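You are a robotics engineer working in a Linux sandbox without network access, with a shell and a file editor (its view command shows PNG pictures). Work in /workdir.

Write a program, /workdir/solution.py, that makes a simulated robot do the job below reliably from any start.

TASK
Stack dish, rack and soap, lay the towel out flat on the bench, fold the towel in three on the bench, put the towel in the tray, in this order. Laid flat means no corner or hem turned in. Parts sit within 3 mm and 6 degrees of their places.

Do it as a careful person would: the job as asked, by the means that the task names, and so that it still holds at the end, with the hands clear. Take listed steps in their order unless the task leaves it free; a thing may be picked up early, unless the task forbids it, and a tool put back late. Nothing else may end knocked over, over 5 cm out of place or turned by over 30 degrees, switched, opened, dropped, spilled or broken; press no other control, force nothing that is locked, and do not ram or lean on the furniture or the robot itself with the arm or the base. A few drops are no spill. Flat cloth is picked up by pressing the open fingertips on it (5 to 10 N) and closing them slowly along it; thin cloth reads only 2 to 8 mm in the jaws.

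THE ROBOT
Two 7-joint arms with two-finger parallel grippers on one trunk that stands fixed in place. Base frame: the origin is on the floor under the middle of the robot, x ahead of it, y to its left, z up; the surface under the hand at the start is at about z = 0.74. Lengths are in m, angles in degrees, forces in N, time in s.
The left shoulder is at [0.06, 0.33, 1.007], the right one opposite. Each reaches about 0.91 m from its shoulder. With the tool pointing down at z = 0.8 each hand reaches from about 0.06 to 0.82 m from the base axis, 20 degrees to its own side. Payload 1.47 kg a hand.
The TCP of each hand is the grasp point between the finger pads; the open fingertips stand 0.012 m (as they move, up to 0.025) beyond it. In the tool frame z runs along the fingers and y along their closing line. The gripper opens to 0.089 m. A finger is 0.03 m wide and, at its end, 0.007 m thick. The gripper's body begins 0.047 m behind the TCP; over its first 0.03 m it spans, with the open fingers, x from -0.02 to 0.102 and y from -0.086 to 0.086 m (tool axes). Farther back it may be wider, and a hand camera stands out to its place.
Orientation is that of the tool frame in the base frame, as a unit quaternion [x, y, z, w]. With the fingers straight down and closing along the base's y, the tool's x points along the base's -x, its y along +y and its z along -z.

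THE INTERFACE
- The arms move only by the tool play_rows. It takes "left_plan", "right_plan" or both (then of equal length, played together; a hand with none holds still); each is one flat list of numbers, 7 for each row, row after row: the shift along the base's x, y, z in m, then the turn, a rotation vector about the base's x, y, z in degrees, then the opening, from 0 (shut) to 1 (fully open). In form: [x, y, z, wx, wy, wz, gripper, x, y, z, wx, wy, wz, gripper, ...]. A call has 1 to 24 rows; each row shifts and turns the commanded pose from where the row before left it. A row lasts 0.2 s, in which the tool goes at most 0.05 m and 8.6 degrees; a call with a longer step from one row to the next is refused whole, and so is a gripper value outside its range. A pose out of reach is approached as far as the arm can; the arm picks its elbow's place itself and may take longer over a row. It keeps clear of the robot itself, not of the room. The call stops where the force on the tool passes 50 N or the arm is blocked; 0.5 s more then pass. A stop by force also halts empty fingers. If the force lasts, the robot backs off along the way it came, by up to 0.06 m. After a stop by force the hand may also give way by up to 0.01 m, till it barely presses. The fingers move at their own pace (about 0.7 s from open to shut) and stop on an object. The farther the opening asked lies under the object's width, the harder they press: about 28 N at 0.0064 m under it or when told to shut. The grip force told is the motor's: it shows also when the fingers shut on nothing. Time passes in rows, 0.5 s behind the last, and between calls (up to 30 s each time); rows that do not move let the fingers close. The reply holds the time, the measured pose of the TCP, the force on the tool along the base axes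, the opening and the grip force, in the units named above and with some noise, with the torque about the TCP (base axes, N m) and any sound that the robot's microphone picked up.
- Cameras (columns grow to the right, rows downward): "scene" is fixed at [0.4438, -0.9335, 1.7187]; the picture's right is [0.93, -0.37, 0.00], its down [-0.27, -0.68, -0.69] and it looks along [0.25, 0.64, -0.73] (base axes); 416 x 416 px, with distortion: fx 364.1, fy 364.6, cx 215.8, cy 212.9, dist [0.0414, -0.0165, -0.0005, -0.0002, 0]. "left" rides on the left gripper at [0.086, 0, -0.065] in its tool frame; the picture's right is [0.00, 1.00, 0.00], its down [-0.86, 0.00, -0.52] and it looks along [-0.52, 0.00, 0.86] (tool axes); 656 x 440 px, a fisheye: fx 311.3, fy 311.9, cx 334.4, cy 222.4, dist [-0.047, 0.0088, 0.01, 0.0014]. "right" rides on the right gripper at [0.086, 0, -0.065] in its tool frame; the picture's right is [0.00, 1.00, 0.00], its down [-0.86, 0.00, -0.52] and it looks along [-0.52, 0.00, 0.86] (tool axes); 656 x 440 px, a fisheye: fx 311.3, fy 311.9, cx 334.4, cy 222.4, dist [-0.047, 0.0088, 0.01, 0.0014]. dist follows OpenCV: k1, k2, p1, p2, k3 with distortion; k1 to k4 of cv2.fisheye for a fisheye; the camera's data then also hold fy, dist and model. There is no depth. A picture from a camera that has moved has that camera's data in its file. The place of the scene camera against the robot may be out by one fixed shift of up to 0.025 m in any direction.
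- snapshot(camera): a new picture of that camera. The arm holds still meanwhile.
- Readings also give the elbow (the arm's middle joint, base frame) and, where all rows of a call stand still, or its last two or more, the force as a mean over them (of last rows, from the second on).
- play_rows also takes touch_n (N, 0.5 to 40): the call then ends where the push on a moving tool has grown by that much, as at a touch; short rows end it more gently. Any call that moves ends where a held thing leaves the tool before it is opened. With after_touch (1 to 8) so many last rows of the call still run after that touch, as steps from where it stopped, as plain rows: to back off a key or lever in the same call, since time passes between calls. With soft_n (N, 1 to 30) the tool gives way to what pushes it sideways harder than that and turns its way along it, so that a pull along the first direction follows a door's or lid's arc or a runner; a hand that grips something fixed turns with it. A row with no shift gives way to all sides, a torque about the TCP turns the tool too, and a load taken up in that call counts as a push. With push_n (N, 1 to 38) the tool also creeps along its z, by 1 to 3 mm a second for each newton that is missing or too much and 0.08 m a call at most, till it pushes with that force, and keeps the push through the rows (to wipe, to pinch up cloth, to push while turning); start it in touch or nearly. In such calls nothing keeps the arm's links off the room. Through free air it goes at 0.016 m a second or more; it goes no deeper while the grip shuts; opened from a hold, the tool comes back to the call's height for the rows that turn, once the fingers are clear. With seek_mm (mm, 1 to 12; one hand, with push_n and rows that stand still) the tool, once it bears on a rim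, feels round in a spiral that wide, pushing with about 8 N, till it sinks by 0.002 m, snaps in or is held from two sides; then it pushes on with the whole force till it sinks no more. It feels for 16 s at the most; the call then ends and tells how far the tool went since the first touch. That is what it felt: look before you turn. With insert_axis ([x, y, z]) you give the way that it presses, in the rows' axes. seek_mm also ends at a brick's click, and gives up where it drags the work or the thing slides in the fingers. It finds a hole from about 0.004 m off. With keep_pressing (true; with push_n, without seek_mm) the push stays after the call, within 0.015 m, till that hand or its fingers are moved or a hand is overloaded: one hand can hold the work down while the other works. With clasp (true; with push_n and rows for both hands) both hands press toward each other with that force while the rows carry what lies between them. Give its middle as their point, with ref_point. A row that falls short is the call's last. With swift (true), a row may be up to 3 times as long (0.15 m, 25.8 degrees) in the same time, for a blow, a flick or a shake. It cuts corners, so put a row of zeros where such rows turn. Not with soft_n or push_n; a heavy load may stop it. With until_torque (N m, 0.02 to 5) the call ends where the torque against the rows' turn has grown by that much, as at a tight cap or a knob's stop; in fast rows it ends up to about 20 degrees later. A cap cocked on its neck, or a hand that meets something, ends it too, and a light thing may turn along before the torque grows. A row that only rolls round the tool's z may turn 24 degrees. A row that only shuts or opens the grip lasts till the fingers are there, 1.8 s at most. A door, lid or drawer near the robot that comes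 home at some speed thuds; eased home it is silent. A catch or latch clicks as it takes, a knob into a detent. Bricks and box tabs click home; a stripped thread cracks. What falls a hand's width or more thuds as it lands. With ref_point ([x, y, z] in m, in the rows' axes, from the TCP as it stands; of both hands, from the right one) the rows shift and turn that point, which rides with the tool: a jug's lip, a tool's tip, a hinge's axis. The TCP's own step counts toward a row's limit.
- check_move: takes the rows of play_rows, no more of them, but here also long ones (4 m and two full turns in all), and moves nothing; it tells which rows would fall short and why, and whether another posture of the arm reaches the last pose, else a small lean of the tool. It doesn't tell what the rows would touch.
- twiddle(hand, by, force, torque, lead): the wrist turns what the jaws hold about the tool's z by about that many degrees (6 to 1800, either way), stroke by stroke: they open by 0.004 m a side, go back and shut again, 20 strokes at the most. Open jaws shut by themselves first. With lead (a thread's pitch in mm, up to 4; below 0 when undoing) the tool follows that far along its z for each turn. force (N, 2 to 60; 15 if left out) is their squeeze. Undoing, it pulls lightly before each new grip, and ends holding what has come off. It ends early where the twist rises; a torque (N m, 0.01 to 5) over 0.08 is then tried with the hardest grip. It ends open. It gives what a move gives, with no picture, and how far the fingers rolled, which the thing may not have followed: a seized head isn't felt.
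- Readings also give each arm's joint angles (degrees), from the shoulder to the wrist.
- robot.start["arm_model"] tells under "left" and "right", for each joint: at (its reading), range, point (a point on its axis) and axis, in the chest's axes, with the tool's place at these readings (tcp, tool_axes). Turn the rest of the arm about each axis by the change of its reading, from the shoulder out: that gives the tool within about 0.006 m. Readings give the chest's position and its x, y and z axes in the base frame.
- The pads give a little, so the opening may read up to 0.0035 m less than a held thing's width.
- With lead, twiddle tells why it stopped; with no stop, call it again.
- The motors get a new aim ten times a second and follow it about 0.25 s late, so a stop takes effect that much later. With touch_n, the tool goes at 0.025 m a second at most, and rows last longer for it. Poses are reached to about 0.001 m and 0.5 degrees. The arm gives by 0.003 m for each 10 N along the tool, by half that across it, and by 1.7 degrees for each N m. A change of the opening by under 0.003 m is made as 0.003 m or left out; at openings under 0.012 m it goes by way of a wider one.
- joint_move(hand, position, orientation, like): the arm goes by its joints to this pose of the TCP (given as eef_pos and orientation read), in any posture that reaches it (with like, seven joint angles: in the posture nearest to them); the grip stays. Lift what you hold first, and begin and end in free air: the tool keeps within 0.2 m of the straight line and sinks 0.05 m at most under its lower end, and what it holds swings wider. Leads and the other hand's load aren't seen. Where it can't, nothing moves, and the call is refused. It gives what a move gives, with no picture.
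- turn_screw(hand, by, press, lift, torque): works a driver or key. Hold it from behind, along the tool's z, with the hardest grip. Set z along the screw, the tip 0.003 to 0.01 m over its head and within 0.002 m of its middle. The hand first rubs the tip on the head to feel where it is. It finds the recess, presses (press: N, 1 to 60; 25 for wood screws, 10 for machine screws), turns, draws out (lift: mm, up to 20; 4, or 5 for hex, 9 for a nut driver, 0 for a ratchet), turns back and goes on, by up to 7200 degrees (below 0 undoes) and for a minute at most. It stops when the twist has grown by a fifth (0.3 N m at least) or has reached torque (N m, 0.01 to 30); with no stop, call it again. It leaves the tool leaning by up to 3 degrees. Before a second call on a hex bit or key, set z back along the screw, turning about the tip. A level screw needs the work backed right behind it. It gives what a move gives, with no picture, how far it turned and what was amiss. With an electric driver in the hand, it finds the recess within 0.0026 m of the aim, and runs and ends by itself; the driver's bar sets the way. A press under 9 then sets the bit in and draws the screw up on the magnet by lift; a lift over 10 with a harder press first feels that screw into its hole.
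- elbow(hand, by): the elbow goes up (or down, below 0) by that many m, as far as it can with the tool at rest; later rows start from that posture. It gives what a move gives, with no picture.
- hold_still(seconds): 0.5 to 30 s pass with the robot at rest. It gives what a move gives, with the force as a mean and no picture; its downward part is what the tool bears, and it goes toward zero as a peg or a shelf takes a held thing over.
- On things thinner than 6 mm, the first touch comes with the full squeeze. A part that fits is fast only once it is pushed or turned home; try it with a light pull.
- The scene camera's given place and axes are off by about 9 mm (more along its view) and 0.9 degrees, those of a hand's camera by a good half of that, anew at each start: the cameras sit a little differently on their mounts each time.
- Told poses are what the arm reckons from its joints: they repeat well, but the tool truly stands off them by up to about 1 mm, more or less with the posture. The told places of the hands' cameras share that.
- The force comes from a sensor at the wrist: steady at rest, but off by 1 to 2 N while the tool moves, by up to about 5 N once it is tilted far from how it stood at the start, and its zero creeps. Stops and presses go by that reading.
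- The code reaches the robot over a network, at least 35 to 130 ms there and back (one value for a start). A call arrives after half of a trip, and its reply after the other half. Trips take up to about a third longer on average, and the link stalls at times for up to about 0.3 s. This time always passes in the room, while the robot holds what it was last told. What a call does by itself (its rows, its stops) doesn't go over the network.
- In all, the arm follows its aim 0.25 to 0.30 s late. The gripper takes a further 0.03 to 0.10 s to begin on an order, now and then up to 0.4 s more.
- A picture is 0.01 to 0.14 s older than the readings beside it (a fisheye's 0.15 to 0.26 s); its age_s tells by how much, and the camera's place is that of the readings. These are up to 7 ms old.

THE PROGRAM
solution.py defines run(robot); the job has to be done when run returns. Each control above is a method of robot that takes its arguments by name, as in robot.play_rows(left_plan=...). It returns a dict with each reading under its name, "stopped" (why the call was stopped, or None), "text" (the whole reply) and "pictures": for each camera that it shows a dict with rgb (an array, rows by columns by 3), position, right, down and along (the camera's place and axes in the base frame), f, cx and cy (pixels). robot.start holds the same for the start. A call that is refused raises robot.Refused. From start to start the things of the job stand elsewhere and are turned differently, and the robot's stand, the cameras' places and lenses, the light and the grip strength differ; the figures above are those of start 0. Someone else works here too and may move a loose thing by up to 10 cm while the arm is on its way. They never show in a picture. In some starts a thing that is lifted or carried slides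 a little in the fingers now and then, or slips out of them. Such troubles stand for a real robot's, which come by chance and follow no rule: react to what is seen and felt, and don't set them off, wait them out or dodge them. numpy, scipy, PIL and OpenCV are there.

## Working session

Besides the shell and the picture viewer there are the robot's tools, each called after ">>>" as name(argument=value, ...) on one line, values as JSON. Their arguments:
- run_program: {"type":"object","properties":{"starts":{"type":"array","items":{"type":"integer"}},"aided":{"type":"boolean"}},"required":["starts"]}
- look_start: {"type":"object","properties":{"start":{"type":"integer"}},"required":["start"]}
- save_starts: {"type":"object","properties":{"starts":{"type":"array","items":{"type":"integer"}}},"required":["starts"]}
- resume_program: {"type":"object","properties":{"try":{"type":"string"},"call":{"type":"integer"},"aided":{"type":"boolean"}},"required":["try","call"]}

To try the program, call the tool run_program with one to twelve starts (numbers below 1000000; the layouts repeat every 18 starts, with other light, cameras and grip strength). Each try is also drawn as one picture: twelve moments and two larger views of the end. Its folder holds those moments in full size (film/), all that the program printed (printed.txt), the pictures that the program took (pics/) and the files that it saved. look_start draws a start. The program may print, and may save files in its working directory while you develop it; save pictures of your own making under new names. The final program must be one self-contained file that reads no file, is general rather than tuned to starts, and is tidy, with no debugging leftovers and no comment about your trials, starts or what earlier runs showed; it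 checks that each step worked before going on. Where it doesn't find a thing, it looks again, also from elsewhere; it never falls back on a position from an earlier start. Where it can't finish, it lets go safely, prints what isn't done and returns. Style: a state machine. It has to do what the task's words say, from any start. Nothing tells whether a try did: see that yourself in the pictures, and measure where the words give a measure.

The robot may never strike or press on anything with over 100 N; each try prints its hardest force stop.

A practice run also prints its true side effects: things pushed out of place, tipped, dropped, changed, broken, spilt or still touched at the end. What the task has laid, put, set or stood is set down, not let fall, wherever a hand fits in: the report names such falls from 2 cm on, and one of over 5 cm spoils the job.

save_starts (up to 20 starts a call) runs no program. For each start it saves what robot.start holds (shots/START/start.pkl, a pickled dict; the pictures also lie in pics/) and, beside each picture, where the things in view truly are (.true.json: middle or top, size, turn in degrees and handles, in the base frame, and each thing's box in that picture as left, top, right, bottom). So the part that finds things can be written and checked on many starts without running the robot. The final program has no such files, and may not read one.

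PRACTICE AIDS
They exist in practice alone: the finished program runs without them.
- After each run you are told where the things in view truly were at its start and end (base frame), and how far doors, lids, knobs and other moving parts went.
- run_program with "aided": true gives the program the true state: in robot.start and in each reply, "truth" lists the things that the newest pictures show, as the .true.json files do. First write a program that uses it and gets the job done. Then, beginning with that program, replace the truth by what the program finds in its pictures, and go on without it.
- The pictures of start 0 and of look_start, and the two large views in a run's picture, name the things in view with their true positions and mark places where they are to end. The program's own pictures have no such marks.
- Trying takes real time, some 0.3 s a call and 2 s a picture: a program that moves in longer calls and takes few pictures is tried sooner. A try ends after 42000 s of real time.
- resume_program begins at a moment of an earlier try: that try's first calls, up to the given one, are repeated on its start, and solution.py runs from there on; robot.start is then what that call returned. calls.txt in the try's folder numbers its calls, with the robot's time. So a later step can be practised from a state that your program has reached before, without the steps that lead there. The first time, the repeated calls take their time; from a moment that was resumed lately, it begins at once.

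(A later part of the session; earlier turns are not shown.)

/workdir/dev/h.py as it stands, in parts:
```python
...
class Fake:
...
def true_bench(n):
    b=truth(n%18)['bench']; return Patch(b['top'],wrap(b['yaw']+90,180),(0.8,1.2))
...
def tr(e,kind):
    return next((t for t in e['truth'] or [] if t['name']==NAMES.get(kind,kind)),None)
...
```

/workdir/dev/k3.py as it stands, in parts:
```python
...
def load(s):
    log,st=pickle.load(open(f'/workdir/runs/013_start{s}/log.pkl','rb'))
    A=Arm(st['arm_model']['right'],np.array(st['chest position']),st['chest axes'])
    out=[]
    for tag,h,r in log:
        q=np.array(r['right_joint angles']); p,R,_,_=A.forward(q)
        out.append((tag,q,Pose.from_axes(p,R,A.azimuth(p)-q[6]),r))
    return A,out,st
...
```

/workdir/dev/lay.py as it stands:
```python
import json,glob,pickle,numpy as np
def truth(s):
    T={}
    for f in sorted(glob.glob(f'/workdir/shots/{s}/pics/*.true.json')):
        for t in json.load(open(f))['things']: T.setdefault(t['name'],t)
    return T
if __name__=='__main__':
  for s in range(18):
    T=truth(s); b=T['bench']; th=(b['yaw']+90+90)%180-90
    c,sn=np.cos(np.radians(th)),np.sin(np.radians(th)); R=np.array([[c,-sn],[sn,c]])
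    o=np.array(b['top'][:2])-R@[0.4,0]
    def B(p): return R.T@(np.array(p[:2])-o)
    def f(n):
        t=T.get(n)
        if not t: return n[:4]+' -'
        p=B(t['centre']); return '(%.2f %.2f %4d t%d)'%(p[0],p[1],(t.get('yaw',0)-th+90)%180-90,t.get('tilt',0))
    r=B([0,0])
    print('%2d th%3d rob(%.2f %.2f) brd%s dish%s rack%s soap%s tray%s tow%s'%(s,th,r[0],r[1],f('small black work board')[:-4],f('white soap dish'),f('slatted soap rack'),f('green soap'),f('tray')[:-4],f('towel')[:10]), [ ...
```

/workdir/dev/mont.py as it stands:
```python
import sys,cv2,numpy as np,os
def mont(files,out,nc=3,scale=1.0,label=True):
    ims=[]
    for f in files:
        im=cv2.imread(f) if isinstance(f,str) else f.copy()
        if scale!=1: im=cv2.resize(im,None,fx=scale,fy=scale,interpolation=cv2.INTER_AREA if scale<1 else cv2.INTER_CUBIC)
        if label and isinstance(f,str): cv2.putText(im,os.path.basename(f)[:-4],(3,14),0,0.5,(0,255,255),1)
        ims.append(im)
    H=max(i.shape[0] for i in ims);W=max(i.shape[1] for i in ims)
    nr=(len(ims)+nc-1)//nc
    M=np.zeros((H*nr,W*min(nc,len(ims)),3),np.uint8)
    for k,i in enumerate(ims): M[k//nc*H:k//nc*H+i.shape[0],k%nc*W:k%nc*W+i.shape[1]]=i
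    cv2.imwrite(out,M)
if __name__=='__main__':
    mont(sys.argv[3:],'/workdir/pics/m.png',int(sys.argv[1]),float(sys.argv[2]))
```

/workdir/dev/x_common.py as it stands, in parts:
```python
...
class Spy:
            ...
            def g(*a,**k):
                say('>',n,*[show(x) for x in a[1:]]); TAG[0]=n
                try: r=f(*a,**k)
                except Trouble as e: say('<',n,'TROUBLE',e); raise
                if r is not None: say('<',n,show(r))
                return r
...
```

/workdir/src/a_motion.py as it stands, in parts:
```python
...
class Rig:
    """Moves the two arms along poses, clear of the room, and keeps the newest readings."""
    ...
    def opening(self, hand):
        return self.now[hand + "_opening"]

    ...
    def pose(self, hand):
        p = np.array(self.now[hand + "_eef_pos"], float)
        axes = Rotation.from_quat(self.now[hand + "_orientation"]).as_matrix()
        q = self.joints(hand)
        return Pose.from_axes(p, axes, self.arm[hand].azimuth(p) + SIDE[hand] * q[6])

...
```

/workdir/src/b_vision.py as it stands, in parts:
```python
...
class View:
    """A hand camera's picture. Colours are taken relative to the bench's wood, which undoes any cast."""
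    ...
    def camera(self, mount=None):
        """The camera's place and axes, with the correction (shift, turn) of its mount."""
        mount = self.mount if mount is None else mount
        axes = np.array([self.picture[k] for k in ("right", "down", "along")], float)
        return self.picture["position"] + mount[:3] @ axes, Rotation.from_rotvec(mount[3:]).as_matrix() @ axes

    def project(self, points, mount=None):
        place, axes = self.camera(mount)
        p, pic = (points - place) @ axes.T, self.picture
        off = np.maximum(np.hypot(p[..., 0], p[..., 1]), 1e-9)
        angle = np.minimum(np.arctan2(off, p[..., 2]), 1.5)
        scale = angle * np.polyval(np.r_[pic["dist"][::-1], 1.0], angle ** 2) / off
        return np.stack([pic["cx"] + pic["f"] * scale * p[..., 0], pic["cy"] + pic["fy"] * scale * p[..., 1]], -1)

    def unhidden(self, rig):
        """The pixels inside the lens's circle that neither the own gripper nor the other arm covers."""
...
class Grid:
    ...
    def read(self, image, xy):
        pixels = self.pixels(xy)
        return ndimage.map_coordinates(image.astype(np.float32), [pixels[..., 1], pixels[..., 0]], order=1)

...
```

```bash
cd /workdir; cat dev/s2.py dev/s3.py dev/e9.py
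```

```text
exec(open('/workdir/dev/h.py').read())
def setup(s):
    g=Rig(Fake(s)); b=g.bench=true_bench(s); t=truth(s)['tray inside']; T=Patch(t['top'],t['yaw']+90,TRAY_SIZE); B=true_patch(s,NAMES['board'])
    B=Patch(B.middle,B.angle+90,B.size[::-1])
    top=Worktop(g,[T,B],[Patch(B.middle,B.angle,(0.28,0.12)),Patch(b.place([0.22,-0.43]),b.angle,(0.36,0.3))])
    H=Hands(g,Eyes(g),top); return g,H,Folder(H),Carrier(H),T
if __name__=='__main__':
  for s in range(18):
    g,H,F,C,T=setup(s); f=Patch(H.site.middle,H.site.angle,TOWEL_SIZE); t0=time.time()
    G=F.hem_grasps(Patch(f.place([-0.2,0]),f.angle,(0,0.3)),-1); pull=F.pull_needed(f)
    G2=F.hem_grasps(Patch(f.place([0.2-(pull or 0),0]),f.angle,(0,0.3)),1)
    sh=lambda G:None if G is None else ' '.join('y%.0f l%.0f g%.0f'%(p.yaw-f.angle,length(p.lean),1000*g.best_posture(h,[p.raised(0.07),p])[1]) for h,p in G.items())
    P=C.plans(Patch(f.place([-(pull or 0),0]),f.angle+90,(0.3,0.13)),T); gaps=[g.best_posture(p[0],p[1])[1] for p in P]
    k=next((k for k,x in enumerate(gaps) if x>SAFE_GAP),None)
    print(s,sh(G),'pull',pull,sh(G2),'|',k,len(P),None if k is None else (P[k][0],round(wrap(P[k][3])),[(round(p.yaw),round(length(p.lean))) for p in P[k][1][1:]],round(gaps[k],3)),'%.1f'%(time.time()-t0))
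__name__='x'; exec(open('/workdir/dev/s2.py').read())
for n in range(18):
    g,H,F,C,T=setup(n); O=Opener(H); out=[]
    for h in HANDS:
        path=[]
        for u,z in ((0.17,0.36),(0.19,0.24),(0,0.1)):
            site=O.across; xy=site.place([u,SIDE[h]*0.21]); rest=g.arm[h].azimuth(xy)
            pose=g.reaching(h,xy,z,np.clip(site.angle+SIDE[h]*90,rest-140,rest+140),site.axes[0])
            lean=pose.lean-SIDE[h]*site.axes[1]*max(30-length(pose.lean),0)
            path.append(Pose(pose.tips(),pose.yaw,lean).backed(SHUT_TIP))
        out.append('%s g%.0f l%.0f'%(h[0],1000*g.best_posture(h,path)[1],length(path[0].lean)))
    print(n,*['%s a%.0f r%.3f s%.3f |'%(s.middle,s.angle,s.room,s.spare) for s in (O.across,)],*out)
OFF=True
trace(Stacker,'survey','search','relocate','recheck','dish_site','take','sight','lower','let_go','put_back','stack','inspect','off_the_rim')
_fit=fit_parts
def fit_parts(*a,**k):
    r=_fit(*a,**k)
    if TAG[0] in('sight','inspect'): say('  fit',show(r))
    return r
def run(robot):
    robot=Spy(robot); g=Rig(robot); eyes=Eyes(g); MOUNT.append(eyes.mount)
    V=[View(g,h,robot.start['pictures'][h],eyes.mount[h]) for h in HANDS]
    g.bench=find_bench(V); board=find_board(V,g.bench)
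    eyes.park('right')
    S=Stacker(g,eyes,'left',board)
    S.survey(); say(show(S.parts),eyes.mount)
    state=0; bad=False
    for k in range(9):
        try:
            if bad or len(S.parts)<3: S.put_back(); S.relocate(); bad=False
            if state==0:
                S.set_dish()
                if not S.inspect('dish'): raise Trouble('dish not level')
                state=1
            elif state==1:
                if OFF:
                    a=int(board.angle*7)%8*45; d=S.parts['dish']; say('OFFSET',a); S.parts['dish']=d.nudged(np.r_[d.axes[:,:2]@heading(a)*0.0028,0,0,0])
                S.stack('rack')
                if not S.inspect('rack'): raise Trouble('rack not seated')
                state=2
            else:
                S.stack('soap')
                r=S.inspect('soap')
                if not r: raise Trouble('soap not seated %s'%r)
                print('done'); break
        except Trouble as e:
            print('trouble',e); bad=True
```

```bash
cd /workdir; cat src/e_stack.py
```

```text
# ---------------------------------------------------------------- stacking

GRIP_DEPTH = {"dish": 0.011, "rack": 0.008, "soap": 0.015}
RACK_SEAT = DISH_FLOOR + (SIZES["rack"][2] - SIZES["dish"][2]) / 2
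SIGHT_NOISE = {"rack": (0.0026, 0.003, 2.5, 6.0), "soap": (0.001, 0.003, 1.5, 5.0)}
SEATED = {"rack": (0.003, 0.004, 4.0, 5.5), "soap": (0.0018, 0.005, 3.5, 6.0)}
SOAP_SEAT = RACK_SEAT + (SIZES["rack"][2] + SIZES["soap"][2]) / 2


def grasps(part):
    """Ways to take a part, as (cost, TCP, tool axes, opening before, width held)."""
    long, short, up = part.axes.T
    top = part.p + part.size[2] / 2 * up
    holds = []
    if part.kind == "dish":
        for side, shift in itertools.product((1, -1), (0.0, 0.02, -0.02)):
            wall = top + side * (part.size[1] - DISH_WALL) / 2 * short + shift * long
            holds += [(20 * abs(shift) + cost, wall, long, DISH_WALL, room, 0.0) for room, cost in ((0.01, 0), (0.005, 0.5))]
    else:
        width = part.size[1] if part.kind == "soap" else 2 * SLATS[-1] + SLAT_WIDTH
        pitches = (0.0, 18.0, -18.0) if part.kind == "soap" else (0.0,)
        for shift, (room, cost), pitch in itertools.product((0.0, 0.012, -0.012), ((0.008, 0), (0.004, 0.5)), pitches):
            holds.append((60 * abs(shift) + cost + abs(pitch) / 20, top + shift * long, long, width, room, pitch))
        if part.kind == "soap":
            holds.append((2.0, top, short, part.size[0], 0.006, 0.0))
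    for (cost, point, edge, width, room, pitch), sign, shallow in itertools.product(holds, (1, -1), (0.0, 0.003)):
        closing = np.cross(-up, sign * edge)
        axes = Rotation.from_rotvec(pitch * closing, degrees=True).as_matrix() @ np.c_[sign * edge, closing, -up]
        tcp = point - (GRIP_DEPTH[part.kind] - shallow) * up - tip_reach(width) * axes[:, 2]
        yield cost + 1000 * shallow, tcp, axes, min(width + 2 * room, FULL_OPENING), width


def finger_room(tcp, axes, opening, obstacles):
    """The gap between the open fingers and those obstacles, given as (patch, top), that reach up to them."""
    gap = 0.05
    for side in (1, -1):
        tip = tcp + axes @ [0.0, side * (opening / 2 + 0.005), 0.022]
        finger = Patch(tip, bearing(axes[:, 0]), (0.032, 0.012))
        gap = min([gap] + [finger.gap_to(patch) for patch, top in obstacles if top > tip[2] - 0.003])
    return gap


def obstacle(part):
    return part.patch, part.p[2] + np.abs(part.axes[2]) @ part.size / 2


def carried(tool, part, goal):
    """The tool's pose that brings a held part to the goal."""
    turn = goal.axes @ part.axes.T
    return Pose.from_axes(goal.p + turn @ (tool.p - part.p), turn @ tool.axes, tool.yaw + wrap(goal.yaw - part.yaw))


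def riding(part, before, after):
    """Where a held part is after the tool has moved."""
    turn = after.axes @ before.axes.T
    return Part(part.kind, after.p + turn @ (part.p - before.p), turn @ part.axes, held=True)


def offset(part, goal):
    """How far a part is from its goal: level distance, height, turn and tilt."""
    tilt = np.degrees(length(part.axes[:, 2] - goal.axes[:, 2]))
    return np.array([length((part.p - goal.p)[:2]), abs(part.p[2] - goal.p[2]), abs(wrap(part.yaw - goal.yaw, 180)), tilt])


class Stacker:
    """Finds, takes and sets down the dish, the rack and the soap with one hand."""

    def __init__(self, rig, eyes, hand, board):
        self.rig, self.eyes, self.hand, self.board = rig, eyes, hand, board
        self.parts = {}
        self.held = self.width = None
        self.rack_offset = np.zeros(3)

    def survey(self):
        """Looks at the parts from all round, which also tells how the camera sits on its mount."""
        rig, side, views = self.rig, SIDE[self.hand], []
        out = heading(rig.arm[self.hand].azimuth(self.board.middle))
        for ahead, height, turn, lean in ((-0.07, 0.29, 125, 15), (0.0, 0.38, 85, 22), (0.10, 0.29, 20, 28), (0.02, 0.28, -55, 5)):
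            views.append(self.eyes.look_over(self.hand, self.board.middle + ahead * out, height, side * turn, lean))
        found = [next(filter(None, (find_part(v, kind, rig.bench, self.board.middle, 0.28) for v in views[1:])), None)
                 for kind in SIZES]
        if sum(part is not None for part in found) < 2:
            raise Trouble("the parts are not in sight")
        self.parts = {part.kind: part for part in calibrate(views, [part for part in found if part])}
        self.board = find_board(views[1:3], rig.bench) or self.board
        return views

    def search(self, kind):
        """Finds a part anew, from one place after another."""
        last = self.parts[kind].p[:2] if kind in self.parts else self.board.middle
        bench = self.rig.bench
        for target, height, turn in ((last, 0.27, 70), (self.board.middle, 0.38, 85), (last, 0.33, 0),
                                     (bench.place([-0.2, 0.1 * SIDE[self.hand]]), 0.4, 85)):
            view = self.eyes.look_over(self.hand, target, height, SIDE[self.hand] * turn, 22)
            part = find_part(view, kind, bench, target, height * 0.7)
            if part:
                self.parts[kind] = part
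                return part
        raise Trouble(f"the {kind} is not to be found")

    def recheck(self, view, kind):
        """The part's pose in a new picture, or None."""
        known = self.parts[kind]
        part = fit_parts([view], [known], (5, 3, 2), rest=self.parts.values())[0]
        if part.support < 0.75:
            found = find_part(view, kind, self.rig.bench, known.p, 0.17, known.p[2] + 0.008)
            part = max(part, found or part, key=lambda p: p.support)
        if part.support < 0.6:
            return None
        self.parts[kind] = part.facing(known.yaw)
        return self.parts[kind]

    def relocate(self):
        """Finds all three parts again."""
        view = self.eyes.look_over(self.hand, self.board.middle, 0.33, SIDE[self.hand] * 85, 22)
        for kind in [kind for kind in SIZES if kind not in self.parts or not self.recheck(view, kind)]:
            self.search(kind)
        self.board = find_board([view], self.rig.bench) or self.board

    def obstacles(self, kind):
        return [obstacle(part) for part in self.parts.values() if part.kind != kind] + [(self.board, BOARD_Z)]

    def site_cost(self, dish):
        """How ill a level dish would stand here, or None if it cannot."""
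        bench, board, patch = self.rig.bench, self.board, dish.patch
        others = [part for part in self.parts.values() if part.kind != "dish"]
        gap = min([0.03] + [patch.gap_to(part.patch) for part in others])
        reach = length(patch.middle - self.rig.arm[self.hand].shoulder[:2])
        if gap < 0.007 or not 0.29 < reach < 0.68 or bench.gap(patch.corners()).max() > -0.02:
            return None
        if dish.p[2] > BOARD_Z + 0.003 and board.gap(patch.middle) < -0.026:
            cost = 40 * np.maximum(board.gap(patch.corners()), 0.0).max()
        elif dish.p[2] < BOARD_Z + 0.003 and board.gap_to(patch) > 0.008:
            cost = 2.0
        else:
            return None
        for part in others:
            if not any(finger_room(tcp, axes, opening, [obstacle(dish)]) > 0.005
                       for _, tcp, axes, opening, _ in grasps(part)):
                return None
        inward = SIDE[self.hand] * (bench.local(board.middle)[1] - bench.local(patch.corners())[:, 1]).max()
        to_wall = bench.size[1] / 2 - abs(bench.local(patch.middle)[1])
        return cost + 40 * (0.03 - gap) + 30 * max(inward - 0.06, 0.0) + 40 * max(0.2 - to_wall, 0.0) + 8 * max(0.36 - reach, 0.0)

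    def dish_site(self):
        """Where the dish should go to stand firm and out of the towel's way; None if it stands well."""
        dish, sites = self.parts["dish"], []
        spots = [(u, v, BOARD_Z) for u in np.arange(-0.1, 0.101, 0.01) for v in (-0.045, -0.03, -0.015, 0.0, 0.015, 0.03, 0.045)]
        spots += [(u, v, BENCH_Z) for u in (-0.22, -0.2, 0.2, 0.22) for v in (-0.04, 0.0, 0.04)]
        for (u, v, z), turn in itertools.product(spots, (0, 90)):
            yaw = dish.yaw + wrap(self.board.angle + turn - dish.yaw, 180)
            site = Part("dish", at(self.board.place([u, v]), z + dish.size[2] / 2), turn_z(yaw))
            cost = self.site_cost(site)
            if cost is not None:
                sites.append((cost + abs(yaw - dish.yaw) / 300 + length(site.p - dish.p), site))
        here = self.site_cost(dish) if dish.tilt < 3 else None
        if not sites and here is None:
            raise Trouble("there is no room for the dish")
        cost, site = min(sites, key=lambda pair: pair[0], default=(np.inf, None))
        return None if here is not None and here < cost + 0.5 else site

    def seat(self, kind):
        """The place of the rack in the dish, or of the soap on the rack."""
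        dish = self.parts["dish"]
        local = [0.0, 0.0, RACK_SEAT] if kind == "rack" else self.rack_offset / 2 + [0.0, 0.0, SOAP_SEAT]
        return Part(kind, dish.place(local), dish.axes)

    def plans(self, part, goal):
        """Paths that take the part to the goal, the easiest first, each with its grasp."""
        arm, found = self.rig.arm[self.hand], []
        goals = [goal.facing(part.yaw)] if part.kind == "dish" else [goal, goal.reversed()]
        for (cost, tcp, axes, opening, width), end in itertools.product(grasps(part), goals):
            room = finger_room(tcp, axes, opening, self.obstacles(part.kind))
            grasp = Pose.from_axes(tcp, axes, arm.azimuth(tcp))
            drop = carried(grasp, part, end)
            if part.kind == "dish":
                room = min(room, finger_room(drop.p, drop.axes, opening, self.obstacles(part.kind)))
            if room > 0.002:
                cost += abs(drop.yaw - grasp.yaw) / 200 + 100 * max(0.006 - room, 0.0)
                cost += sum(abs(SIDE[self.hand] * (p.yaw - arm.azimuth(p.p)) - 20) for p in (grasp, drop)) / 300
                path = [grasp.backed(0.06), grasp, grasp.raised(0.04), drop.raised(0.04), drop, drop.raised(0.06)]
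                found.append((cost, path, opening, width, end.yaw))
        return [plan[1:] for plan in sorted(found, key=lambda plan: plan[0])]

    def take(self, kind, goal):
        """Takes a part, once two looks agree on where it lies. Gives the yaw that it is to end with."""
        rig, hand = self.rig, self.hand
        for _ in range(5):
            part = self.parts[kind]
            path, opening, width, end_yaw = rig.pick(hand, self.plans(part, goal))
            self.eyes.rise(hand, path[0].p[2])
            rig.go(hand, path[0], path[1:], grip=1.0, settle=2)
            seen = self.recheck(self.eyes.look(hand), kind)
            if seen is None:
                self.search(kind)
            elif (offset(seen, part) < (0.004, 0.004, 4, 5)).all():
                break
        else:
            raise Trouble(f"the {kind} does not lie still")
        grasp = carried(path[1], part, seen)
        rig.follow({hand: grasp.backed(0.028)}, step=0.015, grips={hand: opening / FULL_OPENING}, settle=1)
        again = self.recheck(self.eyes.look(hand), kind)
        if again is None or offset(again, seen)[0] > 0.003:
            raise Trouble(f"the {kind} has been moved")
        if rig.follow({hand: grasp}, step=0.004, touch_n=6):
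            raise Trouble(f"the fingers met something at the {kind}")
        rig.set_grip({hand: max(width - 0.009, 0.0) / FULL_OPENING}, rows=3)
        if abs(rig.opening(hand) - width) > 0.004:
            raise Trouble(f"the {kind} is not in the fingers")
        tool, closing = rig.pose(hand), grasp.axes[:, 1]
        centred = riding(seen, grasp, tool.moved_to(grasp.p + closing * ((tool.p - grasp.p) @ closing)))
        self.held, self.width = (centred, tool), width
        return end_yaw

    def load(self):
        """The held part as it should be now."""
        return riding(*self.held, self.rig.pose(self.hand))

    def carry(self, goal, over=False):
        """Moves the held part to the goal; with `over`, just above everything that stands on the way."""
        rig, tool, part = self.rig, self.rig.pose(self.hand), self.load()
        path = [carried(tool, part, goal)]
        if over:
            clear = max(top for _, top in self.obstacles(part.kind)) + 0.009
            path = [pose.raised(max(clear - 2 * p.p[2] + obstacle(p)[1], 0.004))
                    for pose, p in ((tool, part), (path[0], goal))] + path
        rig.follow({self.hand: path}, step=0.02, turn=6.0, gentle=over, settle=2)
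        rig.home_in(self.hand, path[-1])
        if rig.opening(self.hand) < self.width - 0.005:
            raise Trouble(f"the {part.kind} has slipped out")

    def sight(self):
        """Looks at the held part over the dish; tells whether it lies in the fingers as it was thought to."""
        view, part, dish = self.eyes.look(self.hand), self.load(), self.parts["dish"]
        seen = fit_parts([view], [part], (14, 9, 6, 4, 2))[0]
        if seen.support < 0.5:
            raise Trouble(f"the {part.kind} does not show in the fingers")
        under = fit_parts([view], [dish], (8, 5, 3, 2), heights={"dish": dish.p[2]}, rest=[seen])[0]
        if under.support < 0.4 or offset(under, dish)[0] > 0.0035:
            raise Trouble("the dish has been moved")
        slid = offset(seen, part) > SIGHT_NOISE[part.kind]
        if slid.any():
            self.held = Part(part.kind, seen.p, (seen if slid[2:].any() else part).axes, held=True), self.rig.pose(self.hand)
        return not slid.any()

    def lower(self, goal):
        """Lowers the held part to the goal or till it bears; tells by how much it stays short."""
        rig = self.rig
        end = carried(rig.pose(self.hand), self.load(), goal)
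        rig.follow({self.hand: end}, step=0.002, touch_n=3)
        return rig.pose(self.hand).p[2] - end.p[2]

    def let_go(self):
        rig, part = self.rig, self.load()
        rig.set_grip({self.hand: min((self.width + 0.013) / FULL_OPENING, 1.0)}, rows=4)
        self.parts[part.kind], self.held = Part(part.kind, part.p, part.axes), None
        rig.follow({self.hand: rig.pose(self.hand).raised(0.06)}, step=0.012, gentle=True)

    def put_back(self):
        """After trouble: sets what is still held down where it came from."""
        if self.held and self.rig.opening(self.hand) > self.width - 0.005:
            source = self.parts[self.held[0].kind].facing(self.held[0].yaw)
            self.carry(source.raised(0.012), over=True)
            self.lower(source.raised(-0.004))
        if self.held:
            self.let_go()

    def set_dish(self):
        """Stands the dish where it is firm, if it is not there."""
        site = self.dish_site()
        if site is not None:
            site = site.facing(self.take("dish", site))
            self.carry(site.raised(0.01), over=True)
            if self.lower(site.raised(-0.003)) > 0.008:
                raise Trouble("something is under the dish")
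            self.let_go()

    def stack(self, kind):
        """Puts the rack in the dish or the soap on the rack."""
        rig, hand = self.rig, self.hand
        goal = self.seat(kind).facing(self.take(kind, self.seat(kind)))
        hover, stop = (0.021, GRIP_DEPTH["rack"] - 0.003) if kind == "rack" else (0.009, -0.002)
        self.carry(goal.raised(hover), over=True)
        for _ in range(8):
            if self.sight():
                free = rig.wrench(hand)
                if self.lower(goal.raised(stop)) < 0.0055:
                    self.let_go()
                    return
                goal = goal.nudged(np.r_[self.off_the_rim(free), 0.0, 0.0, 0.0])
                rig.follow({hand: rig.pose(hand).raised(0.006)})
            self.carry(goal.raised(hover))
        raise Trouble(f"the {kind} does not go into its place")

    def off_the_rim(self, free):
        """A small shift away from the side on which the held part bears, as the wrist feels it."""
        self.rig.play({self.hand: [np.r_[np.zeros(6), self.rig.grip[self.hand]]] * 4}, push_n=3, keep_pressing=True)
        part, (force, torque) = self.load(), self.rig.wrench(self.hand) - free
        bears_at = self.rig.pose(self.hand).p + np.cross(force, torque) / max(force @ force, 1.0)
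        share = ((bears_at - part.p) @ part.axes)[:2] / (part.size[:2] / 2)
        return -0.0013 * part.axes[:, :2] @ np.clip(share * np.abs(share), -1.0, 1.0)

    def inspect(self, top):
        """Looks at the stack from above; tells whether its top part sits as it should."""
        rig, hand = self.rig, self.hand
        upper = list(SIZES)[1:list(SIZES).index(top) + 1]
        for _ in range(2):
            dish = self.parts["dish"]
            turn = rig.easy_yaw(hand, dish.p, dish.yaw, 90.0, 60 * SIDE[hand]) - rig.arm[hand].azimuth(dish.p)
            view = self.eyes.look_over(hand, dish.p, 0.21, turn, 20)
            fitted = fit_parts([view], [dish] + [self.seat(kind) for kind in upper], (8, 5, 3, 2))
            if fitted[0].support > 0.7:
                break
            self.search("dish")
        else:
            raise Trouble("the dish does not show clearly")
        dish, part = fitted[0], fitted[-1]
        self.parts["dish"] = dish
        if top == "dish":
            return dish.tilt < 4
        if top == "rack":
            self.rack_offset = np.clip((part.p - dish.p) @ dish.axes, -0.0013, 0.0013) * [1, 1, 0]
        self.parts.update({kind: self.seat(kind) for kind in upper})
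        return part.support > 0.55 and (offset(part, self.seat(top)) < SEATED[top]).all()
```

```bash
cd /workdir; cat > dev/t6.py <<'E'
exec(open('/workdir/dev/h.py').read())
ims=[]
for n in (8,5):
    log=pickle.load(open(f'runs/024_start{n}/log.pkl','rb')); g=Rig(Fake(n)); g.bench=true_bench(n)
    for e in [x for x in log if x['tag']=='overlook'][-5:]:
        g.now=e['now']; v=View.__new__(View); v.hand=e['hand']; v.picture=e['picture']; v.mount=np.zeros(6); v.rgb=np.zeros((440,656,3),np.float32)
        seen=v.unhidden(g); im=np.dstack([seen*200]*3).astype(np.uint8); c=np.array(tr(e,'towel')['own_corners'])
        cv2.polylines(im,[v.project(np.concatenate([np.linspace(a,b,9) for a,b in zip(c,np.roll(c,-1,0))])).astype(np.int32)],True,(0,0,255),3)
        p=g.pose('left'); print(n,v.camera()[0],round(p.yaw),p.lean,g.opening('left')); ims.append(cv2.resize(im,None,fx=0.4,fy=0.4))
mont(ims,'pics/m.png',5,1)
E
python3 dev/t6.py
```

```text
8 [ 0.512 -0.061  1.181] -90 [  0.221 -16.18 ] 0.0296
8 [ 0.514 -0.06   1.181] -90 [  0.186 -16.42 ] 0.0296
8 [ 0.56  -0.064  1.241] -65 [  6.486 -14.392] 0.0296
8 [ 0.558 -0.062  1.24 ] 0 [16.211  0.131] 0.0296
8 [ 0.558 -0.069  1.24 ] 0 [15.742  0.23 ] 0.0296
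5 [ 0.495 -0.018  1.18 ] -90 [ -0.056 -15.767] 0.0403
5 [ 0.495 -0.018  1.181] -90 [  0.382 -15.927] 0.0296
5 [0.559 0.002 1.241] -65 [  6.921 -14.795] 0.0296
5 [0.561 0.004 1.24 ] 0 [15.871 -0.115] 0.0296
5 [0.553 0.008 1.24 ] 40 [12.304 10.239] 0.0296
```

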